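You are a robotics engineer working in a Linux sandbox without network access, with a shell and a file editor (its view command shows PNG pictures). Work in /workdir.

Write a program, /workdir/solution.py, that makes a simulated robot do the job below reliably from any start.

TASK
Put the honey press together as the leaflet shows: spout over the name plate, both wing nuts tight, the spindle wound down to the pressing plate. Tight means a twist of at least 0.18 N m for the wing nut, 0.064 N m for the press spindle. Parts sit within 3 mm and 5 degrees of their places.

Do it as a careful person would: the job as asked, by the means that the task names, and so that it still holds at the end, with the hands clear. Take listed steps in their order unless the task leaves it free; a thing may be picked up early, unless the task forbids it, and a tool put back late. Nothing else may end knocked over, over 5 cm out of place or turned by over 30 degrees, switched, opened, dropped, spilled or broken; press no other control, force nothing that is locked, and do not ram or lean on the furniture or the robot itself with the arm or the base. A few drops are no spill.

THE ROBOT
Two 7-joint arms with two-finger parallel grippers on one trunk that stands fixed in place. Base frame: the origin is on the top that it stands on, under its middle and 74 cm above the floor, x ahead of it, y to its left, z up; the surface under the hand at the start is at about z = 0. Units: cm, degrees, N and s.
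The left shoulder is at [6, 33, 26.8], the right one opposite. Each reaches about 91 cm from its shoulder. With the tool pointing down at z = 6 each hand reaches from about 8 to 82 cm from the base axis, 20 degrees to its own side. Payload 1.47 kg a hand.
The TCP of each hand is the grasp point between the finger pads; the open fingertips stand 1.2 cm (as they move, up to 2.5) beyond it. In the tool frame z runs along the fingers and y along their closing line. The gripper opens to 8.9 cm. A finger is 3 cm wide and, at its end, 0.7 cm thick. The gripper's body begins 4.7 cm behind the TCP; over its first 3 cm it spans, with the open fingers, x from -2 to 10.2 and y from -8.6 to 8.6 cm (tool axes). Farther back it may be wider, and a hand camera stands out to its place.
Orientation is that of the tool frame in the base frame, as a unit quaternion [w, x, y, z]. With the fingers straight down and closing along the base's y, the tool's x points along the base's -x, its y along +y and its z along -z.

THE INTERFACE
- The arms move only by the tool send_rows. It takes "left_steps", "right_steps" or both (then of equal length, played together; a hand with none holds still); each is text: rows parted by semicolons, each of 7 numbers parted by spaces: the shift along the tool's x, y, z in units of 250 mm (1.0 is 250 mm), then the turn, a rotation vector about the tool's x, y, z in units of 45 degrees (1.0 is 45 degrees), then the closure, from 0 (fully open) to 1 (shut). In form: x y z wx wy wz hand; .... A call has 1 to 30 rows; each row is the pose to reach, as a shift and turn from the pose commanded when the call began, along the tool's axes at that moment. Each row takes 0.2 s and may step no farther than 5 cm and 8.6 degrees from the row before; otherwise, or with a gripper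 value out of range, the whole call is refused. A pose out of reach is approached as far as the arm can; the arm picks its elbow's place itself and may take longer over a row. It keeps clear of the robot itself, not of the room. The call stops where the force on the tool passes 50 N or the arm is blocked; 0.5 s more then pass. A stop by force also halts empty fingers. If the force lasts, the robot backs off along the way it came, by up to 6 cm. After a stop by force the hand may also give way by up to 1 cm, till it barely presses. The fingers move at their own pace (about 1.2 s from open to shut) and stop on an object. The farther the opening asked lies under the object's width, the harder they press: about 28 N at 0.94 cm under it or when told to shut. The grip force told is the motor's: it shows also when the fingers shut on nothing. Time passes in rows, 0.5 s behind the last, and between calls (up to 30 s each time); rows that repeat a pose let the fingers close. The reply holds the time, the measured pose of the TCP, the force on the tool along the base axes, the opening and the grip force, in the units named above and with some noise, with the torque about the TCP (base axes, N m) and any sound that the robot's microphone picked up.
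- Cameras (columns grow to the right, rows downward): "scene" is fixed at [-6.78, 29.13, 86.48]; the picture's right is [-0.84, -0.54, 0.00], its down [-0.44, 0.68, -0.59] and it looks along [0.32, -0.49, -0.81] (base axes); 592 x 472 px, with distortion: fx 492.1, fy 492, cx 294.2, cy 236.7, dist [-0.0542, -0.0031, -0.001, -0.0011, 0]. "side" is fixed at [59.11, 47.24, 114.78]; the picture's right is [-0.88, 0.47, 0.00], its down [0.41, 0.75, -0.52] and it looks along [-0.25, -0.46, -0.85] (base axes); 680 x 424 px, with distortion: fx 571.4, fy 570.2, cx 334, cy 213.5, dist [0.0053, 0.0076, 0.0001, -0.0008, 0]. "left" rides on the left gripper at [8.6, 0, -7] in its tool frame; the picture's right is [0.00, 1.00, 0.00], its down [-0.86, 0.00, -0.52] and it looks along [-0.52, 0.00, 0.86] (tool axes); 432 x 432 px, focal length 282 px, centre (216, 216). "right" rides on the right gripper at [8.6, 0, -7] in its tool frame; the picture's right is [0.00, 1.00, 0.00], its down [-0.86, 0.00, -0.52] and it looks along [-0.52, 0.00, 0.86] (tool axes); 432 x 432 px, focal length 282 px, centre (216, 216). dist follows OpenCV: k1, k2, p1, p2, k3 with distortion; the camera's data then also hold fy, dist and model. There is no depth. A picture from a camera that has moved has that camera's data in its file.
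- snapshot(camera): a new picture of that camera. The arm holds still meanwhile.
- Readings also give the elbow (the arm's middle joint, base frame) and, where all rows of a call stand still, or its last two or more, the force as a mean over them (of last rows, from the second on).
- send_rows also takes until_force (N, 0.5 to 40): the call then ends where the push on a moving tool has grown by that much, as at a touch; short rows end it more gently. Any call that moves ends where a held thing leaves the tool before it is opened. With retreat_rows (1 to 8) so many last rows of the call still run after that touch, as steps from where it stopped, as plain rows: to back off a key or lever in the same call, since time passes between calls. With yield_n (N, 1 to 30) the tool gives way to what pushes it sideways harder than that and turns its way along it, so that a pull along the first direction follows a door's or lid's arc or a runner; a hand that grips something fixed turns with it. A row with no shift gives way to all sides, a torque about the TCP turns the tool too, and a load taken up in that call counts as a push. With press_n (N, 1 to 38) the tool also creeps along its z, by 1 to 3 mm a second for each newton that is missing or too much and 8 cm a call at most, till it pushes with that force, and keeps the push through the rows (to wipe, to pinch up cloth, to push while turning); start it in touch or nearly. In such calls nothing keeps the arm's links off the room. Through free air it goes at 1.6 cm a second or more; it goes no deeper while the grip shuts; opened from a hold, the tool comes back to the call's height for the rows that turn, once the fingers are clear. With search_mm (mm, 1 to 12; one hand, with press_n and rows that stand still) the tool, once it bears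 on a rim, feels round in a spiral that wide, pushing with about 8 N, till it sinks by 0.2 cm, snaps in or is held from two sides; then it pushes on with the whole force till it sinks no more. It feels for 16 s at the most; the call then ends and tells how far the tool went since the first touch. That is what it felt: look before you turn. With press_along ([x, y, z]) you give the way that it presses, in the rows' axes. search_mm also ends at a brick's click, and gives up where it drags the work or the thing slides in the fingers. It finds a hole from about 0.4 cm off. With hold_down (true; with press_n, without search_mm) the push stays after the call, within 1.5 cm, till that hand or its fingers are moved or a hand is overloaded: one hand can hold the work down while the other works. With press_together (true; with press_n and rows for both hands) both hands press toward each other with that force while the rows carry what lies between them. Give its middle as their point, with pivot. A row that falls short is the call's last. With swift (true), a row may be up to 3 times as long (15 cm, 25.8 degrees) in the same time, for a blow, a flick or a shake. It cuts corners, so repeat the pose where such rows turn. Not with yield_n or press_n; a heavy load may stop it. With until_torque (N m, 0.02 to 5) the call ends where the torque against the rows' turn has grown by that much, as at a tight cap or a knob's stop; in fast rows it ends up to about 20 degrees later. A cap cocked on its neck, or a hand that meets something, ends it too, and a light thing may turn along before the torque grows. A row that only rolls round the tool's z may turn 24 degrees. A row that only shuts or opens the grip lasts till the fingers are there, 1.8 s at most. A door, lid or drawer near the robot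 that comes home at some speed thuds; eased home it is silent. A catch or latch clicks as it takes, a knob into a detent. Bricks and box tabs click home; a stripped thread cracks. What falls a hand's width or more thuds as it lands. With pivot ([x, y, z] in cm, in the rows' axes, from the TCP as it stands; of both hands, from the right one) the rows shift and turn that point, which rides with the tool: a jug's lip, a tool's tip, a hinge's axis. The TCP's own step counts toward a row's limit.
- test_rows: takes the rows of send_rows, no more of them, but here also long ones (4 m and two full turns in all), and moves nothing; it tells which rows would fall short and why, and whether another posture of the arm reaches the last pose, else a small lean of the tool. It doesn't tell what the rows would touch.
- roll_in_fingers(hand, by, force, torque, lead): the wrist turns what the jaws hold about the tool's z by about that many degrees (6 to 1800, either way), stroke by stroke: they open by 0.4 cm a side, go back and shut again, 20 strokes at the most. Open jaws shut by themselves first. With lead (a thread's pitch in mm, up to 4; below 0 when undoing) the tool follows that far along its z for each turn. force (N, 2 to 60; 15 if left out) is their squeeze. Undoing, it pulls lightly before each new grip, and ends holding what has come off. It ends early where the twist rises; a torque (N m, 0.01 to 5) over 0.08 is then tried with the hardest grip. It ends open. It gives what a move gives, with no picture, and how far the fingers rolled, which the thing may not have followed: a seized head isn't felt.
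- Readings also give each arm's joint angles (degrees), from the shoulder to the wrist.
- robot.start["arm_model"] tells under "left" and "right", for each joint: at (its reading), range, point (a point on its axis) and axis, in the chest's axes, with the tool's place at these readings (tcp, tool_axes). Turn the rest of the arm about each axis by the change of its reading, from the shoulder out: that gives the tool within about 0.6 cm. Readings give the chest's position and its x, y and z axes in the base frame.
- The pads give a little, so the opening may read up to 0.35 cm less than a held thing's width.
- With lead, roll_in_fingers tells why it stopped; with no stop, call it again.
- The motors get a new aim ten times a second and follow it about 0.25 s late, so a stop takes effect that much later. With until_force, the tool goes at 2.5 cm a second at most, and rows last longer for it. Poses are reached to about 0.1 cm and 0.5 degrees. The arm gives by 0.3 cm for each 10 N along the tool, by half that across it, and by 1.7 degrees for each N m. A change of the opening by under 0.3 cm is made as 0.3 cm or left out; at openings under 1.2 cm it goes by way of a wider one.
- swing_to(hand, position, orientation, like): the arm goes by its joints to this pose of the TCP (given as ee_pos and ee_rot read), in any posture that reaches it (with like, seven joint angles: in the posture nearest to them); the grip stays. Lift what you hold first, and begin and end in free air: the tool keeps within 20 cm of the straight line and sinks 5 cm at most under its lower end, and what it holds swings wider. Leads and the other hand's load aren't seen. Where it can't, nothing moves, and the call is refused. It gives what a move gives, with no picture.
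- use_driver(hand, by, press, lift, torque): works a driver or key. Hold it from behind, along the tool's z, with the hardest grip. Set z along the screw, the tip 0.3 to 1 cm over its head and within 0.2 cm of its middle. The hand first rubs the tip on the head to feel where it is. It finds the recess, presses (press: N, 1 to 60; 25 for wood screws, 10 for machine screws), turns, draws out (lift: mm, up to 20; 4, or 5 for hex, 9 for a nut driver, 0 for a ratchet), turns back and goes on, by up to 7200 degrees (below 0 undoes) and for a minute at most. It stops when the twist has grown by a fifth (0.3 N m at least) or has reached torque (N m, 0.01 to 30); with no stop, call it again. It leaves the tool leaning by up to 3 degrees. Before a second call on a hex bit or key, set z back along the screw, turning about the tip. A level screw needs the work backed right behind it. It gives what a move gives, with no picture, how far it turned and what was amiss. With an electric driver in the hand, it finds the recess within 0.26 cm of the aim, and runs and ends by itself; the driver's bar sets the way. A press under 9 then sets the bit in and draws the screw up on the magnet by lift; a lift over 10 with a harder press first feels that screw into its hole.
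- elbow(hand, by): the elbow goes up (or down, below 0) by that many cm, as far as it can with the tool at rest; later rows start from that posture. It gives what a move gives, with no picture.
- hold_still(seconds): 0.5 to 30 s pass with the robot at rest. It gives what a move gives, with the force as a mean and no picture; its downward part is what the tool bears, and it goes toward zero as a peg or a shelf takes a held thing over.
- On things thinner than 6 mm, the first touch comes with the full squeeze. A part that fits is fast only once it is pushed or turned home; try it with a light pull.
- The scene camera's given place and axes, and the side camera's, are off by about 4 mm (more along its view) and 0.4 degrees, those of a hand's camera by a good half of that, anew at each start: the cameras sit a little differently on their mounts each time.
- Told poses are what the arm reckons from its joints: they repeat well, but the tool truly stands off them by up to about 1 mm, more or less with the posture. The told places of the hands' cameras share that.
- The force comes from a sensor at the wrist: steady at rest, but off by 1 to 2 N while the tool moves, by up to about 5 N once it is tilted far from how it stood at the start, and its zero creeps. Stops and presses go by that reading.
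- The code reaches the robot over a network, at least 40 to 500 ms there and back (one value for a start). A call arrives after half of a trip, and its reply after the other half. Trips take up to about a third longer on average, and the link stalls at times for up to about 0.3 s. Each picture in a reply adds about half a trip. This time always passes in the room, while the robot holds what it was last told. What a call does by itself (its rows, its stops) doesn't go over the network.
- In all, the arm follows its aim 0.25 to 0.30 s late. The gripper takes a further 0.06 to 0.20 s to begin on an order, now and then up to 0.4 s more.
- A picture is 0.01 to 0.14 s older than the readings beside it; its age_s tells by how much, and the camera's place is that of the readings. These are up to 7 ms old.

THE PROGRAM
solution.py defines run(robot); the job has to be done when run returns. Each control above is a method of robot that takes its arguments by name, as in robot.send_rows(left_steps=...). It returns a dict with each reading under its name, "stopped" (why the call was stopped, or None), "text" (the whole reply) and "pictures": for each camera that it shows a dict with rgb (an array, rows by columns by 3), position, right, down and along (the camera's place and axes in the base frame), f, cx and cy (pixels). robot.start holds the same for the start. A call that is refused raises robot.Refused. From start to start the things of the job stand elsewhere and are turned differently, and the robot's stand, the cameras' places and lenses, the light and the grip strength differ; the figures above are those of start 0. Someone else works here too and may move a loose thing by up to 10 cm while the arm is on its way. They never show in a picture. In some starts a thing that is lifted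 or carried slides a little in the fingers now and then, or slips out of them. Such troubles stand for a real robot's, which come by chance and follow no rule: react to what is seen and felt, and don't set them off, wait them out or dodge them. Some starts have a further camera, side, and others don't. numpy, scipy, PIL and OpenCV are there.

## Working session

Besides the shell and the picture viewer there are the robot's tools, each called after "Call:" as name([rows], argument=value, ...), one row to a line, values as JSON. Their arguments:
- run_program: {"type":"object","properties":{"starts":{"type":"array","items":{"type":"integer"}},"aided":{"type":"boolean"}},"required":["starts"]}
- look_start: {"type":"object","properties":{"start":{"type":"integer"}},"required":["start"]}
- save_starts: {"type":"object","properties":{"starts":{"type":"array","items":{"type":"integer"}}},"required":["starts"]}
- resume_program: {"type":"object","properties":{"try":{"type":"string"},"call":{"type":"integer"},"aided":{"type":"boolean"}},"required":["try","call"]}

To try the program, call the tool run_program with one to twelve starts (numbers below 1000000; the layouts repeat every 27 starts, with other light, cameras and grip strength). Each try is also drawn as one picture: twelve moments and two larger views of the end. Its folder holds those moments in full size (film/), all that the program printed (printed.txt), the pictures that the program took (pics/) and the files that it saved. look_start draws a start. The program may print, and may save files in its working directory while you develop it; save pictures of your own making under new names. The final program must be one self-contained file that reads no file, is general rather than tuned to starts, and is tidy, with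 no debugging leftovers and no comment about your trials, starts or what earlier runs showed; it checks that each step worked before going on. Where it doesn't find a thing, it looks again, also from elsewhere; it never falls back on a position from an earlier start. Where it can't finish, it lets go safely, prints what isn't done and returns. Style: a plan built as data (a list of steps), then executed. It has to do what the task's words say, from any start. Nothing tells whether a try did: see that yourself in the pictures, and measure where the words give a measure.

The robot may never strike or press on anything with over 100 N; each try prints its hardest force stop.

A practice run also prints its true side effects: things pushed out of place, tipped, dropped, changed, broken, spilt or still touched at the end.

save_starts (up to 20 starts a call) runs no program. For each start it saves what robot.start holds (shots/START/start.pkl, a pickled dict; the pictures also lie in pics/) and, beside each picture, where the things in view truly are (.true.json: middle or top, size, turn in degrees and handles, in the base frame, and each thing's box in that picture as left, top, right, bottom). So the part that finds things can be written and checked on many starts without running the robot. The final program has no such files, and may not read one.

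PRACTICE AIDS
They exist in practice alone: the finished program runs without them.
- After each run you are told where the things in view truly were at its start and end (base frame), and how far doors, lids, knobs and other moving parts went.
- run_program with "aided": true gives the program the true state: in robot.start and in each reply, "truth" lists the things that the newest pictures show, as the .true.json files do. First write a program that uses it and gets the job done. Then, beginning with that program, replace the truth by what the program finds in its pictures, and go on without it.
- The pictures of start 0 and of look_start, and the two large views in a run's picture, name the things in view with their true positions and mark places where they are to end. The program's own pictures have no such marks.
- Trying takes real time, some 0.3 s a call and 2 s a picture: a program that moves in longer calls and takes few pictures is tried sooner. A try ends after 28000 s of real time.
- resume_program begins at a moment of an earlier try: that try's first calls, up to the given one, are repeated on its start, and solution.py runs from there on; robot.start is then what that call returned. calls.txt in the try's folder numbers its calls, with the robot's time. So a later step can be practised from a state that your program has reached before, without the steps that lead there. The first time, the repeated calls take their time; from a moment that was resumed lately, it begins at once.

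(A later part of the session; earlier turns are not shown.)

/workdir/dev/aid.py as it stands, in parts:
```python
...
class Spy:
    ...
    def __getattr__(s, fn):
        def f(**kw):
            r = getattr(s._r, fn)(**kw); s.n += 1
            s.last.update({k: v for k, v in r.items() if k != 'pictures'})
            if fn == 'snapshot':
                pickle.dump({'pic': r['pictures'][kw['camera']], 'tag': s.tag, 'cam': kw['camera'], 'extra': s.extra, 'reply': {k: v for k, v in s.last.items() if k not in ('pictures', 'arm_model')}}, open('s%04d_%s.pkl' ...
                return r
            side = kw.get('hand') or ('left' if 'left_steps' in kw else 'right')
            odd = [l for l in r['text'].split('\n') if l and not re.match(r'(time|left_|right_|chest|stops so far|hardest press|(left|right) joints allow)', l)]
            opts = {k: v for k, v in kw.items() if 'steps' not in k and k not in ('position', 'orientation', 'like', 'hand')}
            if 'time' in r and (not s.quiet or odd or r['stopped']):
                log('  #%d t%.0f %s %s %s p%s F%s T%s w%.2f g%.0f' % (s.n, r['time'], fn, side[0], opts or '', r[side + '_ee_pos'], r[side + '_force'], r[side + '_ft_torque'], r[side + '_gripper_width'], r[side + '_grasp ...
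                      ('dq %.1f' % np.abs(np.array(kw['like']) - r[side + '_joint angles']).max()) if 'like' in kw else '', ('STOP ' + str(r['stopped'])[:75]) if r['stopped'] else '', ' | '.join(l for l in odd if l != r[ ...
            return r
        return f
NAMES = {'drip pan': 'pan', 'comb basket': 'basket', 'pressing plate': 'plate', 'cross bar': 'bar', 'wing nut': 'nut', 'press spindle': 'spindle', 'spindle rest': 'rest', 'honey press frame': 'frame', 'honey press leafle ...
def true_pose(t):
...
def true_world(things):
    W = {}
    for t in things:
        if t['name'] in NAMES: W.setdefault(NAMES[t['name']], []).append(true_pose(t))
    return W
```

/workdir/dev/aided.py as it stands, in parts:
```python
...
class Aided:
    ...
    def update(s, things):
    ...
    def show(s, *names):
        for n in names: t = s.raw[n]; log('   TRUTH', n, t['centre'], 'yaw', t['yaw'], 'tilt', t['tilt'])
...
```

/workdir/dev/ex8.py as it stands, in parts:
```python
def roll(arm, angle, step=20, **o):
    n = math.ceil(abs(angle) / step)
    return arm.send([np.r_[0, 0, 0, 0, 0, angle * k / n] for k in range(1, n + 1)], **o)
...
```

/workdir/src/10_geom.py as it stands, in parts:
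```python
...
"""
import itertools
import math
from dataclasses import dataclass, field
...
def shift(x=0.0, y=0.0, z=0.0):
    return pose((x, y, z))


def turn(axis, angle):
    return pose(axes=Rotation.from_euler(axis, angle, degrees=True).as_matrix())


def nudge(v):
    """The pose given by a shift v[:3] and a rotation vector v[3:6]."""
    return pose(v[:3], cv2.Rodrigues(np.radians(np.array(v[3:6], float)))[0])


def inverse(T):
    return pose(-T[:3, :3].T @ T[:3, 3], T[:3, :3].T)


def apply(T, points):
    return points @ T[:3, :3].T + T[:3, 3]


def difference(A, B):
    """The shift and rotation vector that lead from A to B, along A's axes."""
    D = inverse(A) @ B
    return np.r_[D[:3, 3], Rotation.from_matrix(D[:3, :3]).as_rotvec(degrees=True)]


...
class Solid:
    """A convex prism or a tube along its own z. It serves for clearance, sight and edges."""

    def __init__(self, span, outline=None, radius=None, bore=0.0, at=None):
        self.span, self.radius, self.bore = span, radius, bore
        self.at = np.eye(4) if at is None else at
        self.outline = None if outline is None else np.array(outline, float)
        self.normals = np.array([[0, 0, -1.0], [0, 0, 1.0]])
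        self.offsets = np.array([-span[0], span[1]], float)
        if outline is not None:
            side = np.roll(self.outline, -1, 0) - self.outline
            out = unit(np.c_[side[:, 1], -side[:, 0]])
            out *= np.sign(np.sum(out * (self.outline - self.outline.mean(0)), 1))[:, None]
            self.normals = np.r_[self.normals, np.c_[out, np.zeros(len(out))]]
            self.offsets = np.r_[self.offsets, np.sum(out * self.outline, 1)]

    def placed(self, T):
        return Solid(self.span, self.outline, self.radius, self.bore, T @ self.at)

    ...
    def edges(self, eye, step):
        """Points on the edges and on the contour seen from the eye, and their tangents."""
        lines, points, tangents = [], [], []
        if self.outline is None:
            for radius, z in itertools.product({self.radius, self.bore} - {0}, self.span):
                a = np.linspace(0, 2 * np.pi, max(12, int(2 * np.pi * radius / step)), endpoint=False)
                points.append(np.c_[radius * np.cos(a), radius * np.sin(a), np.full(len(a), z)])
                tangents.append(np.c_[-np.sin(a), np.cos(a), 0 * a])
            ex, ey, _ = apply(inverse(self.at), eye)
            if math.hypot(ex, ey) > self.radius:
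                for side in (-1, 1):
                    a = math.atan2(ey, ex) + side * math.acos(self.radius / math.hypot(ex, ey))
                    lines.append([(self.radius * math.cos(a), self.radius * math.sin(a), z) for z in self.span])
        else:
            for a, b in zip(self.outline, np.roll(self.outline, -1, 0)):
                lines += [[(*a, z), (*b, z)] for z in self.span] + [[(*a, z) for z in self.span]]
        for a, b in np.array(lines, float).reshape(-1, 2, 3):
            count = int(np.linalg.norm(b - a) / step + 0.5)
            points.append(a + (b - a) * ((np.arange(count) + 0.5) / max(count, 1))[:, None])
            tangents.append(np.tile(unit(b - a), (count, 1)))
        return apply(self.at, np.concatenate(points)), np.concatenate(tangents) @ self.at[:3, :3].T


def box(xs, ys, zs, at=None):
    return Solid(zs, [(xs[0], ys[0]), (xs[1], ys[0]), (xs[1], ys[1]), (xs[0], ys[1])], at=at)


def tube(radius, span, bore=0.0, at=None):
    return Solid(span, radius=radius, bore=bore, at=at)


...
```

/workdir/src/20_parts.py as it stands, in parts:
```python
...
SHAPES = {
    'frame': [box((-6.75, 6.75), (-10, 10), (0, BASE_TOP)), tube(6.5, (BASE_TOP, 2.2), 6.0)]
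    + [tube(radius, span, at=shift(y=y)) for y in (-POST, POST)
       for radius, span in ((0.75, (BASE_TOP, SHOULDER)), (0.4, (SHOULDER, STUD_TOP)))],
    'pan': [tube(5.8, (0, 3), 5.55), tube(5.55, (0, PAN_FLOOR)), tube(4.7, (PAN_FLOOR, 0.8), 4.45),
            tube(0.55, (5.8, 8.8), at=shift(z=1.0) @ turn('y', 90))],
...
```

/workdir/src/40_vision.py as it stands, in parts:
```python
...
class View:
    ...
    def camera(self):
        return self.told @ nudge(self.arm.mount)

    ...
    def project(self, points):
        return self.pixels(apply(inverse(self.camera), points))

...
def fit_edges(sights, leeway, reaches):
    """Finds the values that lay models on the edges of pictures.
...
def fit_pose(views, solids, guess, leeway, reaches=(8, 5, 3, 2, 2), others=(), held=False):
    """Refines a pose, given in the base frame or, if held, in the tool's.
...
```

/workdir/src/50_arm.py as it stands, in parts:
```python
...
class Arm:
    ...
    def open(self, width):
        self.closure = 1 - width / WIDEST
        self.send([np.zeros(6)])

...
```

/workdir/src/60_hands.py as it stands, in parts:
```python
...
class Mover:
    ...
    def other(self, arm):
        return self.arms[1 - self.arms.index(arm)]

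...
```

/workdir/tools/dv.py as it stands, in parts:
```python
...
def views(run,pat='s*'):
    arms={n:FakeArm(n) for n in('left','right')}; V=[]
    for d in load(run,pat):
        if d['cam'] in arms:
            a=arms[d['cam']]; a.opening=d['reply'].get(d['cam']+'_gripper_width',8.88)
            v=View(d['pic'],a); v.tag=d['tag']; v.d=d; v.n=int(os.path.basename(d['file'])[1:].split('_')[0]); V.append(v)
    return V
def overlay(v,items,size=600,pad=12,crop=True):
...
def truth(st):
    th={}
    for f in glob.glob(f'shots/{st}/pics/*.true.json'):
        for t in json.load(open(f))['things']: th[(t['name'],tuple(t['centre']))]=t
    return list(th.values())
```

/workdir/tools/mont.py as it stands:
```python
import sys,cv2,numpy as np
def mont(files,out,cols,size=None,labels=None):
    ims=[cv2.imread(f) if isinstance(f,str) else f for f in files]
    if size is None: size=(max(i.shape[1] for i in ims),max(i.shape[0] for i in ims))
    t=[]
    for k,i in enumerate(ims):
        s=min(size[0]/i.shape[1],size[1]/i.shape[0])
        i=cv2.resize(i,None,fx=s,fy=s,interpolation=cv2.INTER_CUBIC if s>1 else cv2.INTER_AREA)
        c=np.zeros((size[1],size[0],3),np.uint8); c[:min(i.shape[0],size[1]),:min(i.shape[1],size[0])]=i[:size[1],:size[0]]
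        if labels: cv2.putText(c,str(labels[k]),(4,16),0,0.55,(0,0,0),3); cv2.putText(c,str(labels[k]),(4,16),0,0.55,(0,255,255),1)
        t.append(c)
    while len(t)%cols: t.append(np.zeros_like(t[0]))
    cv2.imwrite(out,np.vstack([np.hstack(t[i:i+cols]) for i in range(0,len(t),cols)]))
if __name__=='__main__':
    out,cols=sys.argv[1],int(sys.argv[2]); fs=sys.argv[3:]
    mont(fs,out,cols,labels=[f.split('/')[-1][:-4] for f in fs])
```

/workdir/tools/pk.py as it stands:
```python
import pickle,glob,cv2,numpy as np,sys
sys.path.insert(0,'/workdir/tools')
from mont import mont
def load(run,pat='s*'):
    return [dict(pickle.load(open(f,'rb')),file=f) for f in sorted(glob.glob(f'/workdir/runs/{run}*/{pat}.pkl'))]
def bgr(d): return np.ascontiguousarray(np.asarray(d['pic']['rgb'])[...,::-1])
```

```bash
cd /workdir; tail -16 runs/013_start37/log.txt | cut -c1-150; tail -8 runs/013_start37/calls.txt; echo; tail -22 runs/013_start39/log.txt | cut -c1-150;  tail -14 runs/013_start39/calls.txt; python3 - <<'E'
import sys; sys.path.insert(0,'tools')
from mont import mont
import glob
mont(sorted(glob.glob('runs/013_start37/film/*'))[-3:]+sorted(glob.glob('runs/013_start39/film/*'))[-3:],'tmp/a.png',3)
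E
```

```text
calib3 [ 27.99 -29.18  24.37] [-35. -64.  30. 154.  27.  87.  68.] 4.7s
close_pan [18.77 -0.49 16.42] [ -5. -50.  65. 143.  47.  70.  30.] 4.3s
close_pan [16.74  0.33 16.42] [ 22. -28.  49. 146.  25.  56. -83.] 4.9s
close_basket [ 23.16 -47.6   16.69] [-84. -53.  47. 156.  24.  77. 118.] 7.3s
close_basket [ 22.5  -47.63  21.68] [-69. -58.  22. 159.  18.  78. -61.] 5.8s
close_plate [ 36.89 -42.83  15.49] [-68. -34.  49. 151.  30.  58. -42.] 3.2s
close_plate [ 36.23 -43.13  15.5 ] [-90. -58.  63. 149.  52.  75.  74.] 5.2s
close_bar [37.85 -3.65 17.97] [-51. -47.  79. 126.  49.  74.   6.] 5.0s
close_bar [34.42 -2.15 17.92] [ -27.  -20.   70.  131.   22.   57. -105.] 4.7s
close_nut [ 42.97 -10.61  10.33] [-72. -19. 102. 134.  26.  45. -78.] 3.1s
close_nut [42.14 -8.37 10.35] [-65. -49.  92. 129.  56.  64.  40.] 5.1s
close_nut [ 15.89 -24.11   9.68] [148. -46. -69. 163. 134. -66.  34.] 8.1s
close_nut [ 19.56 -27.81   9.68] [107. -40. -73. 155. 146. -56.  66.] 3.5s
close_spindle [ 40.77 -23.08  18.51] [133. -40. -91. 115. 138. -70.  59.] 3.7s
close_spindle [ 41.44 -23.11  18.45] [ 61. -23. -43. 141. -18.  58.  30.] 5.0s
CALLS 81
74 119.0 s swing_to
75 120.5 s swing_to
76 121.6 s hold_still
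77 121.7 s snapshot
78 124.3 s swing_to
79 126.9 s swing_to
80 128.1 s hold_still
81 128.2 s snapshot

survey3 [ 33.79 -10.01  42.19] [-42. -57.  43. 111.  38. 100.   1.] 5.0s
survey4 [ 33.79 -35.99  42.22] [-45. -49.  18. 124.  20.  93. -28.] 3.6s
survey5 [ 37.98 -34.    42.09] [-107.  -48.   61.   88.   26.  131.  134.] 7.5s
calib0 [ 24.84 -13.71  24.42] [  -2.  -53.   36.  148.   28.   81. -133.] 7.2s
calib1 [ 28.01 -11.84  24.32] [-21. -56.  48. 142.  38.  85. -84.] 3.4s
calib2 [ 31.68 -15.48  24.5 ] [-44. -69.  52. 139.  48.  96. -13.] 4.8s
calib3 [ 28.   -19.14  24.4 ] [-15. -56.  35. 149.  29.  83.  92.] 4.6s
close_pan [17.38 16.   20.89] [-32. -37.  94. 109.  39.  73.  94.] 4.2s
close_pan [19.02 22.36 26.41] [-57. -32. 118.  86.  28.  80.  14.] 4.3s
close_basket [ 26.55 -40.79  16.74] [-64. -48.  43. 156.  22.  78. 138.] 7.9s
close_basket [ 25.87 -40.91  21.61] [-44. -58.  17. 160.  15.  78. -38.] 7.1s
close_plate [ 38.39 -34.9   15.54] [-44. -30.  40. 151.  23.  54. -22.] 3.4s
close_plate [ 37.73 -35.12  15.5 ] [-68. -49.  60. 150.  45.  68.  94.] 5.1s
close_bar [16.26 -8.69 18.06] [  7. -65.  50. 156.  45.  82.  26.] 4.7s
close_bar [14.25 -6.61 17.96] [ 26. -49.  42. 155.  33.  69. -47.] 4.3s
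close_nut [ 46.09 -44.    10.3 ] [-109.  -26.   93.  136.   36.   48.  -87.] 6.0s
close_nut [ 47.89 -42.16  10.32] [-115.  -16.  102.  135.   23.   44.  106.] 7.6s
close_nut [ 11.28 -20.24  20.35] [ 138.  -53.  -34.  156.  152.  -74. -146.] 14.9s
close_nut FAILED the right arm has no room
close_spindle [40.17  6.14 14.84] [ 92.  21. -48. 112.  18.  55. -99.] 4.0s
close_spindle [40.72  5.94 14.74] [109.  34. -70. 111.  37.  62.  23.] 3.2s
CALLS 82
69 112.5 s snapshot
70 119.2 s swing_to
71 121.8 s swing_to
72 124.4 s swing_to
73 126.0 s swing_to
74 127.2 s hold_still
75 127.3 s snapshot
76 130.3 s swing_to
77 132.5 s swing_to
78 133.6 s hold_still
79 133.7 s snapshot
80 138.0 s send_rows
81 139.1 s hold_still
82 139.2 s snapshot
```

View /workdir/tmp/a.png

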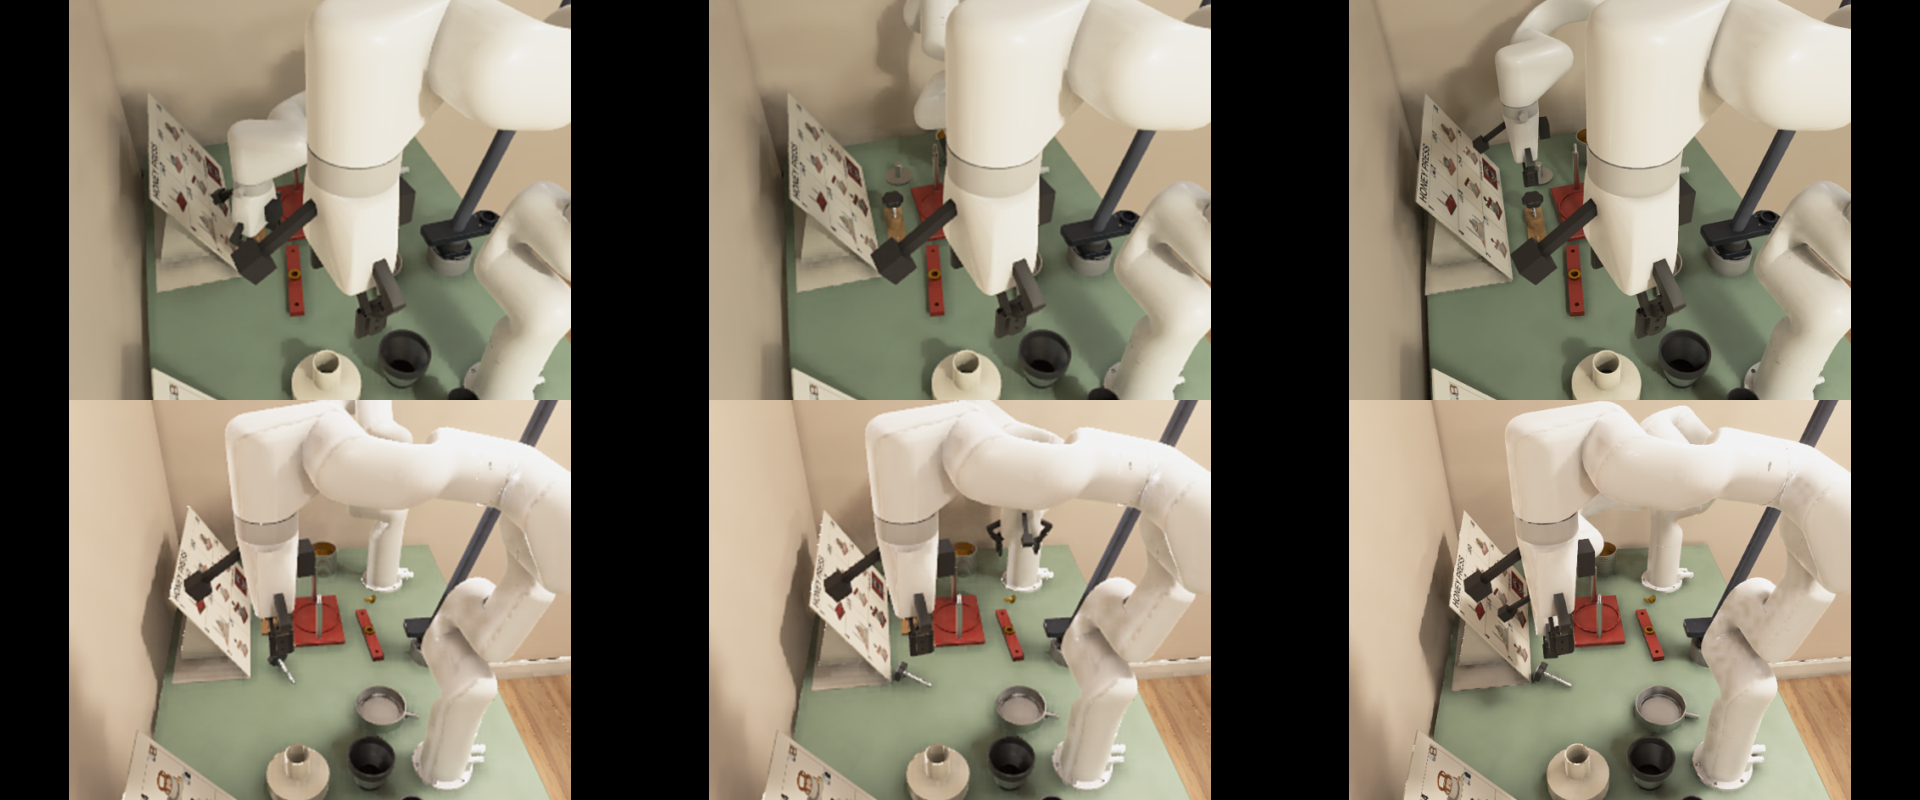

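```bash
cd /workdir
cat > tmp/a.py <<'E'
exec(open('/workdir/tools/dv.py').read())
ims=[]
for run in ['013_start31','013_start41']:
  for v in views(run):
    if v.tag in('calib0','close_pan','close_basket','close_plate','close_bar','close_spindle') and not any(t==(run,v.tag) for t,_ in ims):
        k='frame' if v.tag.startswith('calib') else v.tag[6:]
        T=true_world(v.d['reply']['truth'])[k][0]
        f=fit_pose([v],SHAPES[k],T,(.5,.5,.01,.01,.01,3))
        ims.append(((run,v.tag),overlay(v,[(SHAPES[k],f.pose)],size=480)))
mont([i for _,i in ims],'tmp/a.png',4)
E
python3 tmp/a.py
```

```text
(no output)
```

View /workdir/tmp/a.png

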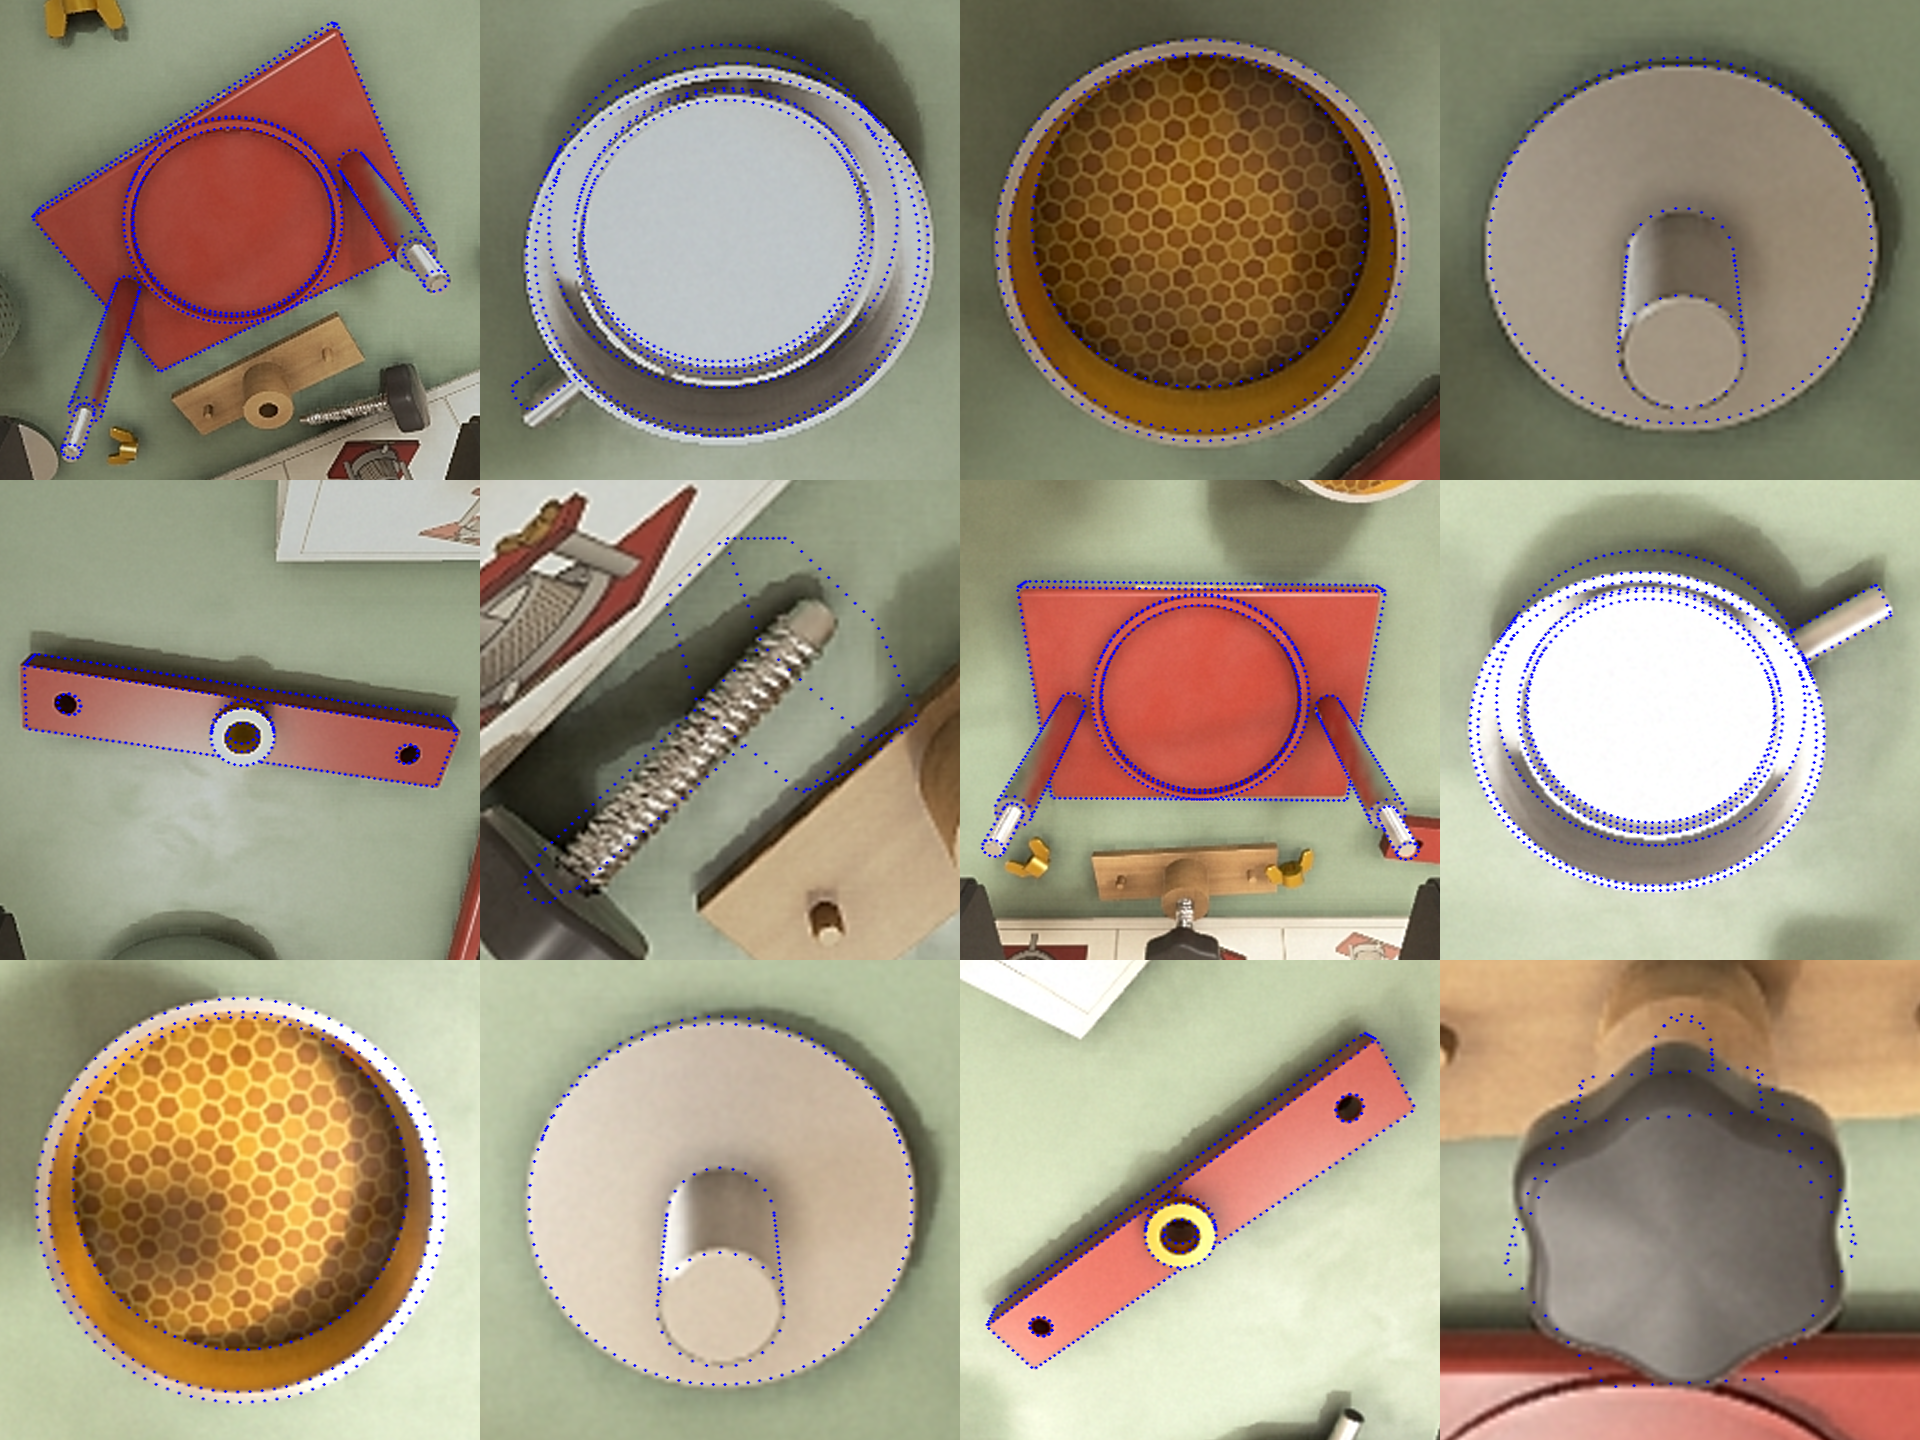

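```bash
cd /workdir; cat > tmp/a.py <<'E'
exec(open('/workdir/tools/dv.py').read())
S={}
for st in range(27):
    for t in truth(st): S.setdefault(t['name'],set()).add(tuple(t['size']))
for k,v in S.items(): print(k,v)
ims=[]
def crop(v,c,r,size=320):
    p=v.project(np.array([c],float))[0]; h=r*v.focal/np.linalg.norm(v.camera[:3,3]-c); k=size/(2*h)
    return cv2.warpAffine(np.uint8(v.rgb[...,::-1]),np.array([[k,0,size/2-k*p[0]],[0,k,size/2-k*p[1]]]),(size,size),flags=cv2.INTER_CUBIC)
for run in ['013_start31','013_start34','013_start36','013_start44','013_start51','012_start32']:
    V=views(run); 
    for tag,name,r,n in(('close_nut','wing nut',2.8,4),('close_spindle','press spindle',6,2)):
        for v in [v for v in V if v.tag==tag][:n]:
            L=[t for t in v.d['reply']['truth'] if t['name']==name]
            t=min(L,key=lambda t:np.linalg.norm(v.project(np.array([t['centre']],float))[0]-[216,180]))
            im=crop(v,np.array(t['centre'],float),r); cv2.putText(im,'%s %s %s'%(t['centre'][2],t['yaw'],t['tilt']),(4,16),0,.5,(0,0,255),1); ims.append(im)
mont(ims[:30],'tmp/a.png',6)
E
python3 tmp/a.py
```

```text
drip pan {(11.6, 14.6, 3.0)}
comb basket {(8.6, 8.6, 8.0)}
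pressing plate {(7.8, 7.8, 4.8)}
cross bar {(19.4, 3.0, 2.4)}
wing nut {(4.0, 1.8, 2.2)}
press spindle {(5.0, 5.0, 9.2)}
honey press leaflet {(42.0, 19.3, 26.5)}
spindle rest {(14.0, 4.4, 4.0)}
honey press frame {(20.0, 13.5, 16.0)}
feed lid {(12.5, 12.5, 10.0)}
cone strainer {(9.4, 9.4, 8.0)}
```

View /workdir/tmp/a.png

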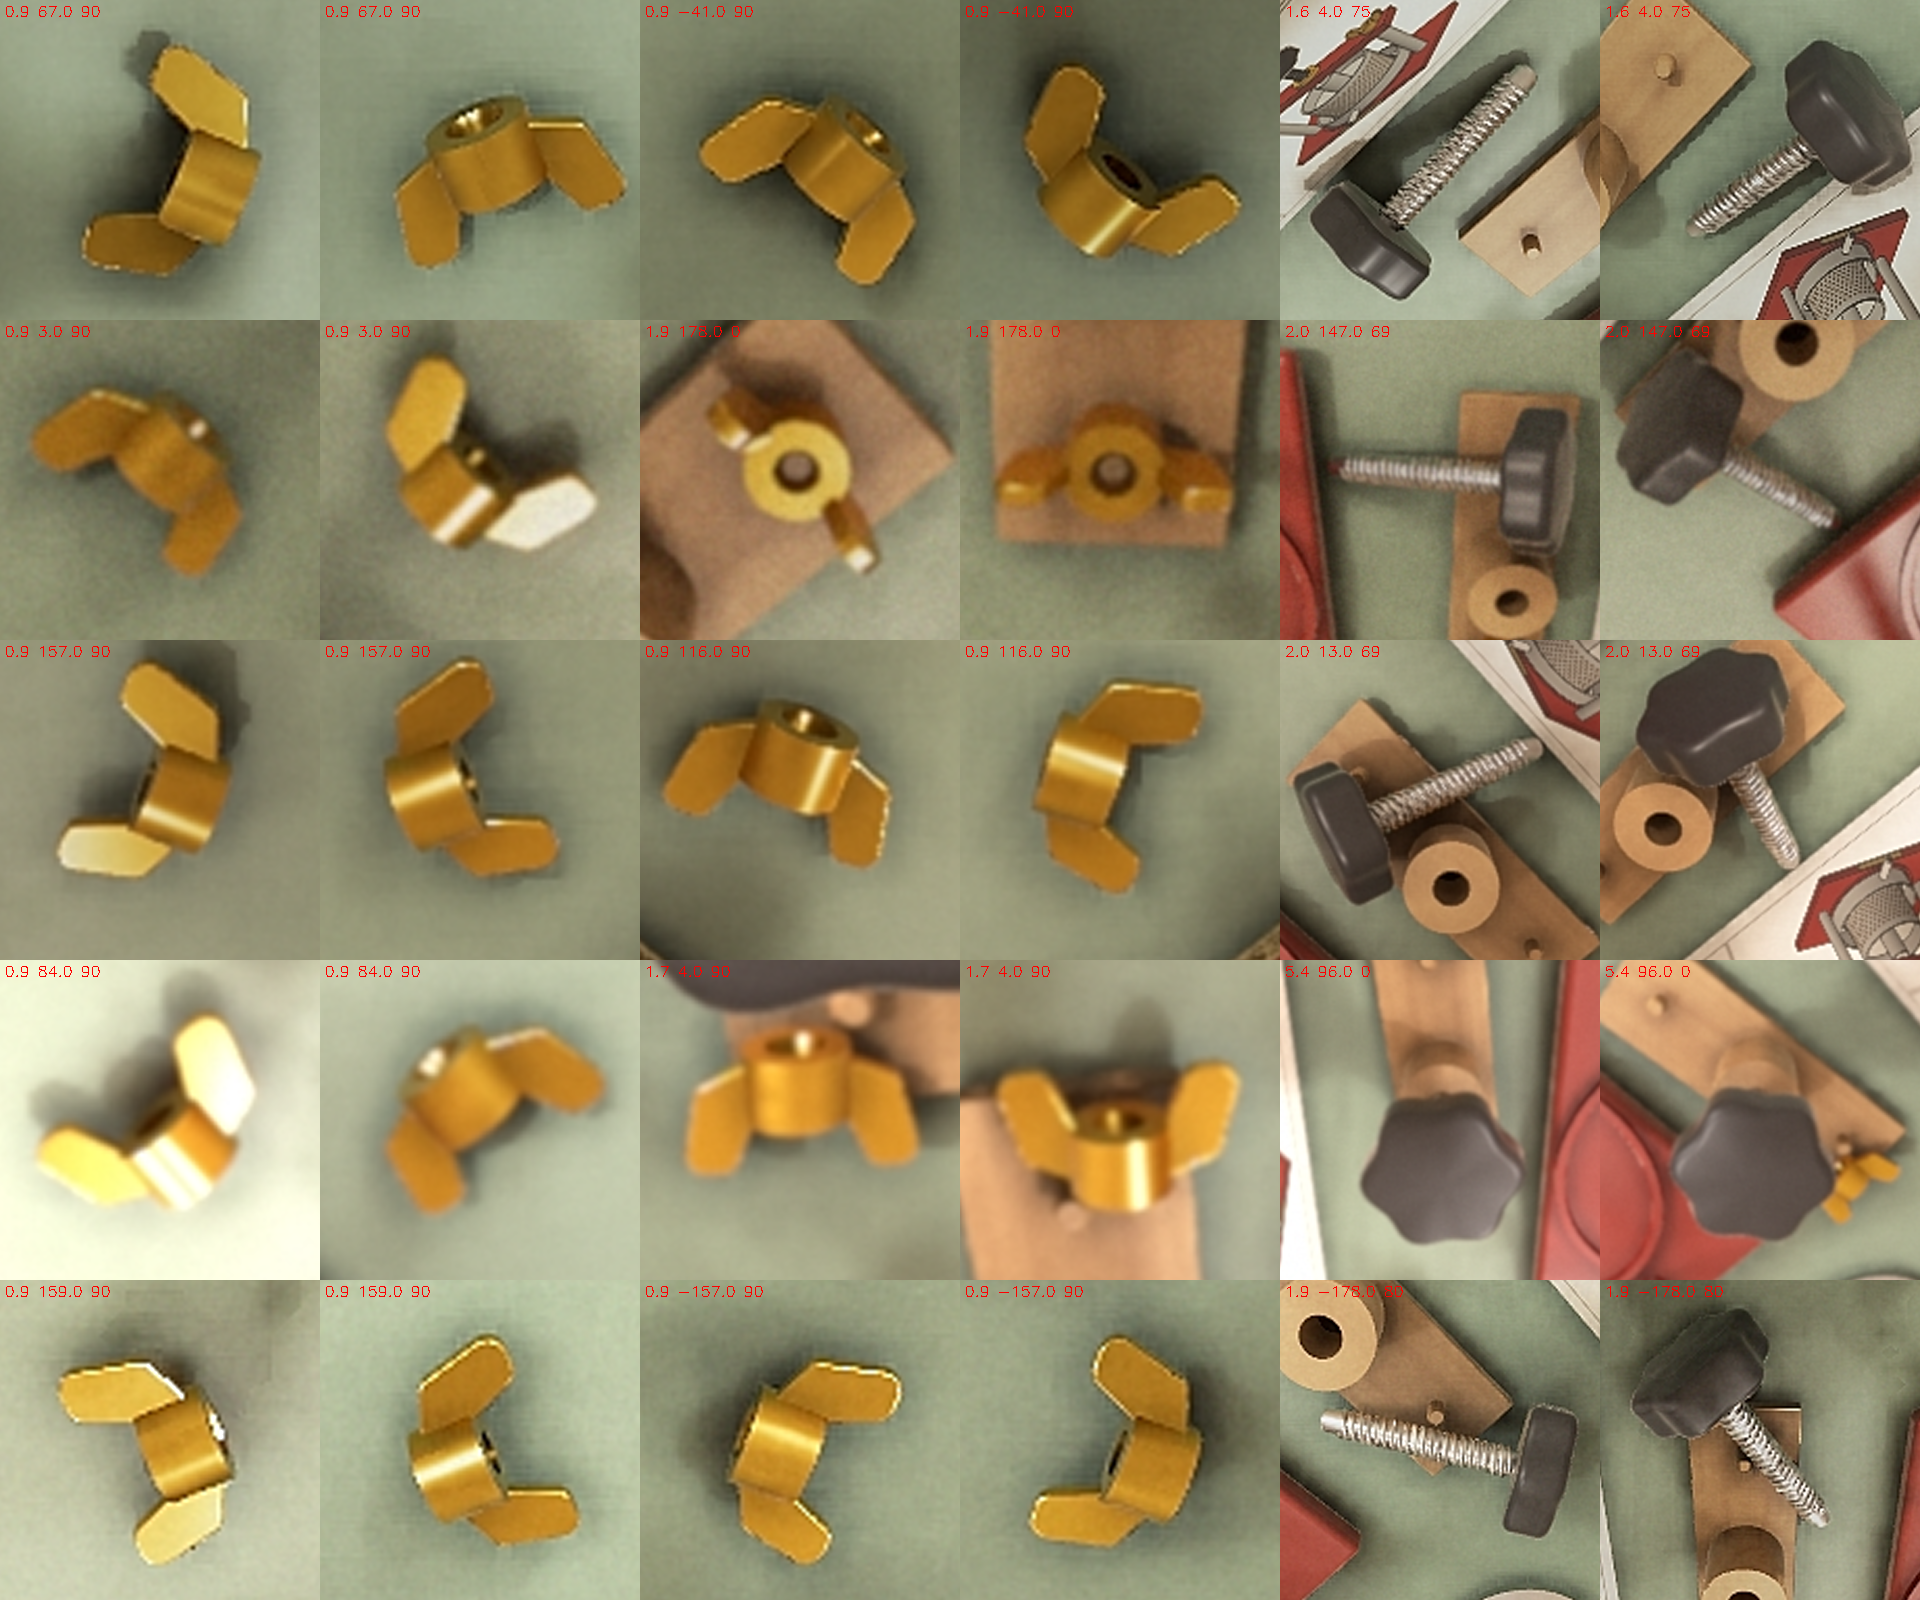

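```bash
cd /workdir; python3 - <<'E'
import re
s=open('src/10_geom.py').read()
s=s.replace('''    """A convex prism or a tube along its own z. It serves for clearance, sight and edges."""

    def __init__(self, span, outline=None, radius=None, bore=0.0, at=None):
        self.span, self.radius, self.bore = span, radius, bore
''','''    """A convex prism or a tube along its own z. It serves for clearance, sight and edges.

    Without foot, the edges at its lower end are not expected to show.
    """

    def __init__(self, span, outline=None, radius=None, bore=0.0, at=None, foot=True):
        self.span, self.radius, self.bore, self.foot = span, radius, bore, foot
''')
s=s.replace("return Solid(self.span, self.outline, self.radius, self.bore, T @ self.at)","""other = copy.copy(self)
        other.at = T @ self.at
        return other""")
s=s.replace("import itertools\n","import copy\nimport itertools\n")
old=s[s.index("        lines, points, tangents = [], [], []"):s.index("        for a, b in np.array(lines, float)")]
new='''        lines, points, tangents = [], [], []
        ends = self.span if self.foot else self.span[1:]
        ex, ey, _ = apply(inverse(self.at), eye)
        if self.outline is None:
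            for radius, z in itertools.product({self.radius, self.bore} - {0}, ends):
                a = np.linspace(0, 2 * np.pi, max(12, int(2 * np.pi * radius / step)), endpoint=False)
                points.append(np.c_[radius * np.cos(a), radius * np.sin(a), np.full(len(a), z)])
                tangents.append(np.c_[-np.sin(a), np.cos(a), 0 * a])
            if math.hypot(ex, ey) > self.radius:
                for side in (-1, 1):
                    a = math.atan2(ey, ex) + side * math.acos(self.radius / math.hypot(ex, ey))
                    lines.append([(self.radius * math.cos(a), self.radius * math.sin(a), z) for z in self.span])
        else:
            facing = self.normals[2:, :2] @ (ex, ey) > self.offsets[2:]
            sharp = (facing != np.roll(facing, 1)) | (len(facing) == 4)
            for a, b, shows in zip(self.outline, np.roll(self.outline, -1, 0), sharp):
                lines += [[(*a, z), (*b, z)] for z in ends] + [[(*a, z) for z in self.span]] * int(shows)
'''
s=s.replace(old,new)
s=s.replace('''def tube(radius, span, bore=0.0, at=None):
    return Solid(span, radius=radius, bore=bore, at=at)''','''def tube(radius, span, bore=0.0, at=None, foot=True):
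    return Solid(span, radius=radius, bore=bore, at=at, foot=foot)''')
open('src/10_geom.py','w').write(s)
E
cat > tools/dims.py <<'E'
exec(open('/workdir/tools/dv.py').read())
import pickle
RUNS=sorted(os.path.basename(r) for r in glob.glob('runs/01[23]_*'))
def calibrate(views,solids,F):
    arm=views[0].arm; arm.mount=np.zeros(6)
    sights=[(v,solids,lambda x,v=v: inverse(v.told@nudge(x[:6]))@F@nudge(x[6:]),()) for v in views]
    f=fit_edges(sights,[.25,.25,.3,.3,.3,.3,1,1,.05,.1,.1,3],(6,4,3,2,2,2))
    arm.mount=f.values[:6]; f.pose=F@nudge(f.values[6:]); return f
D=dict(fx=6.75,fy=10,ft=1.8,ro=6.5,ri=6.0,rt=2.2,post=7.8,pr=.75,sh=13.5,sr=.4,st=16,
 pa=5.8,pb=5.55,ph=3,pf=.4,pc=4.7,pd=4.45,pe=.8,spr=.55,spl=8.8,spz=1.0,
 ba=4.3,bb=4.05,bh=8,comb=5.2, la=3.9,lh=.6,lb=1.1,lt=4.8,
 bx=9.7,by=1.5,bz=1.6,bur=1.4,bub=.7,but=2.4,hole=.5,
 nr=.9,nh=1.2,nb=.45,nt=.17,w0=.3,w1x=1.7,w1y=.7,w2x=2.,w2y=2.,w3x=1.85,w4x=1.35,w5y=1.2,wt=2.2,
 kr=2.45,ka=8,kb=7.6,kt=9.1,tr=.58,tl=.8,tipr=.42,
 rx=7,ry=2.2,rz=.8,rr=1.7,rh=4,rb=.65,pinr=.33,pinh=1.8,pinx=5)
if os.path.exists('tmp/dims.pkl'): D.update(pickle.load(open('tmp/dims.pkl','rb')))
def shape(k,D):
    d=type('o',(),D)
    if k=='frame': return [box((-d.fx,d.fx),(-d.fy,d.fy),(0,d.ft)),tube(d.ro,(d.ft,d.rt),d.ri,foot=False)]+[tube(r,s,at=shift(y=y)) for y in(-d.post,d.post) for r,s in((d.pr,(d.ft,d.sh)),(d.sr,(d.sh,d.st)))]
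    if k=='pan': return [tube(d.pa,(0,d.ph),d.pb,foot=False),tube(d.pc,(d.pf,d.pe),d.pd,foot=False),tube(d.spr,(5.8,d.spl),at=shift(z=d.spz)@turn('y',90))]
    if k=='basket': return [tube(d.ba,(0,d.bh),d.bb,foot=False),tube(d.bb,(0,d.comb),foot=False)]
    if k=='plate': return [tube(d.la,(0,d.lh),foot=False),tube(d.lb,(d.lh,d.lt))]
    if k=='bar': return [box((-d.bx,d.bx),(-d.by,d.by),(0,d.bz)),tube(d.bur,(d.bz,d.but),d.bub)]+[tube(d.hole,(d.bz-.01,d.bz),at=shift(x),foot=False) for x in(-d.post,d.post)]
    if k=='nut':
        W=[(.8,d.w0),(d.w1x,d.w1y),(d.w2x,d.w2y),(d.w3x,d.wt),(d.w4x,d.wt),(.8,d.w5y)]
        return [tube(d.nr,(0,d.nh),d.nb)]+[Solid((-d.nt,d.nt),W,at=turn('z',a)@turn('x',90)) for a in(0,180)]
    if k=='spindle':
        K=[(d.kr*math.cos(math.radians(a+b)),d.kr*math.sin(math.radians(a+b))) for a in range(30,390,60) for b in(-d.ka,d.ka)]
        return [Solid((d.kb,d.kt),K),tube(d.tr,(d.tl,d.kb)),tube(d.tipr,(0,d.tl))]
    if k=='rest': return [box((-d.rx,d.rx),(-d.ry,d.ry),(0,d.rz)),tube(d.rr,(d.rz,d.rh),d.rb)]+[tube(d.pinr,(d.rz,d.pinh),at=shift(x)) for x in(-d.pinx,d.pinx)]
if __name__=='__main__':
  for run in RUNS:
    V=views(run); C=[v for v in V if v.tag.startswith('calib')]; F=true_world(C[0].d['reply']['truth'])['frame'][0]
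    f=calibrate(C,shape('frame',D),F@nudge([.3,-.3,0,0,0,1]))
    print(run,len(C),'mount',f.values[:6],'err',difference(F,f.pose),'sup %.2f'%f.support)
  print(f.spread)
E
time python3 tools/dims.py
```

```text
012_start27 4 mount [ 0.06  0.24 -0.34  0.17  0.05  0.  ] err [ 0.06 -0.18 -0.01 -0.13 -0.01  0.39] sup 0.69
012_start29 4 mount [ 0.07  0.15 -0.14 -0.1   0.07  0.  ] err [ 0.14 -0.13 -0.01  0.05  0.08  0.21] sup 0.48
012_start32 4 mount [ 0.05  0.39 -0.21  0.55  0.04  0.01] err [ 0.07 -0.03 -0.01  0.03 -0.02  0.5 ] sup 0.66
013_start30 4 mount [-0.06  0.1  -0.2   0.25  0.    0.01] err [ 0.13 -0.11 -0.01 -0.05 -0.04  0.87] sup 0.58
013_start31 4 mount [-0.14 -0.06 -0.11 -0.09  0.14  0.14] err [ 0.14 -0.15 -0.    0.02  0.03  0.76] sup 0.50
013_start34 4 mount [ 0.02 -0.02 -0.3  -0.26  0.13  0.07] err [ 0.14 -0.17 -0.01  0.01  0.    0.9 ] sup 0.41
013_start35 4 mount [ 0.01 -0.03 -0.28 -0.3   0.08  0.04] err [ 0.07 -0.11 -0.01  0.07  0.12  1.22] sup 0.45
013_start36 4 mount [ 0.    0.1  -0.16 -0.18 -0.07 -0.05] err [ 0.21 -0.21 -0.01 -0.   -0.03 -0.27] sup 0.43
013_start37 4 mount [ 0.14  0.18 -0.29  0.01 -0.14 -0.15] err [ 0.11 -0.14 -0.01  0.11  0.04  0.8 ] sup 0.48
013_start39 4 mount [-0.1   0.13 -0.11  0.32 -0.06  0.01] err [ 0.11 -0.09 -0.01  0.03  0.02  0.49] sup 0.60
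013_start41 4 mount [ 0.05  0.17 -0.04  0.13 -0.06 -0.06] err [ 0.07 -0.09 -0.01 -0.12 -0.06  0.14] sup 0.69
013_start44 4 mount [-0.05  0.06 -0.03 -0.12  0.08  0.08] err [ 0.08 -0.   -0.    0.03  0.07  1.67] sup 0.42
013_start47 4 mount [-0.04  0.1  -0.09  0.07  0.05  0.04] err [ 0.07 -0.08 -0.   -0.03  0.04  0.63] sup 0.56
013_start51 4 mount [-0.05  0.05 -0.25  0.25  0.04  0.04] err [ 0.13 -0.11 -0.01 -0.04 -0.01  0.46] sup 0.58
013_start52 4 mount [ 0.06  0.21 -0.03  0.25  0.06 -0.03] err [ 0.11 -0.1  -0.01 -0.08 -0.06  0.  ] sup 0.76
[0.06 0.03 0.04 0.05 0.14 0.24 0.01 0.01 0.04 0.05 0.04 0.27]
real	0m5.112s
user	0m4.714s
sys	0m0.281s
```

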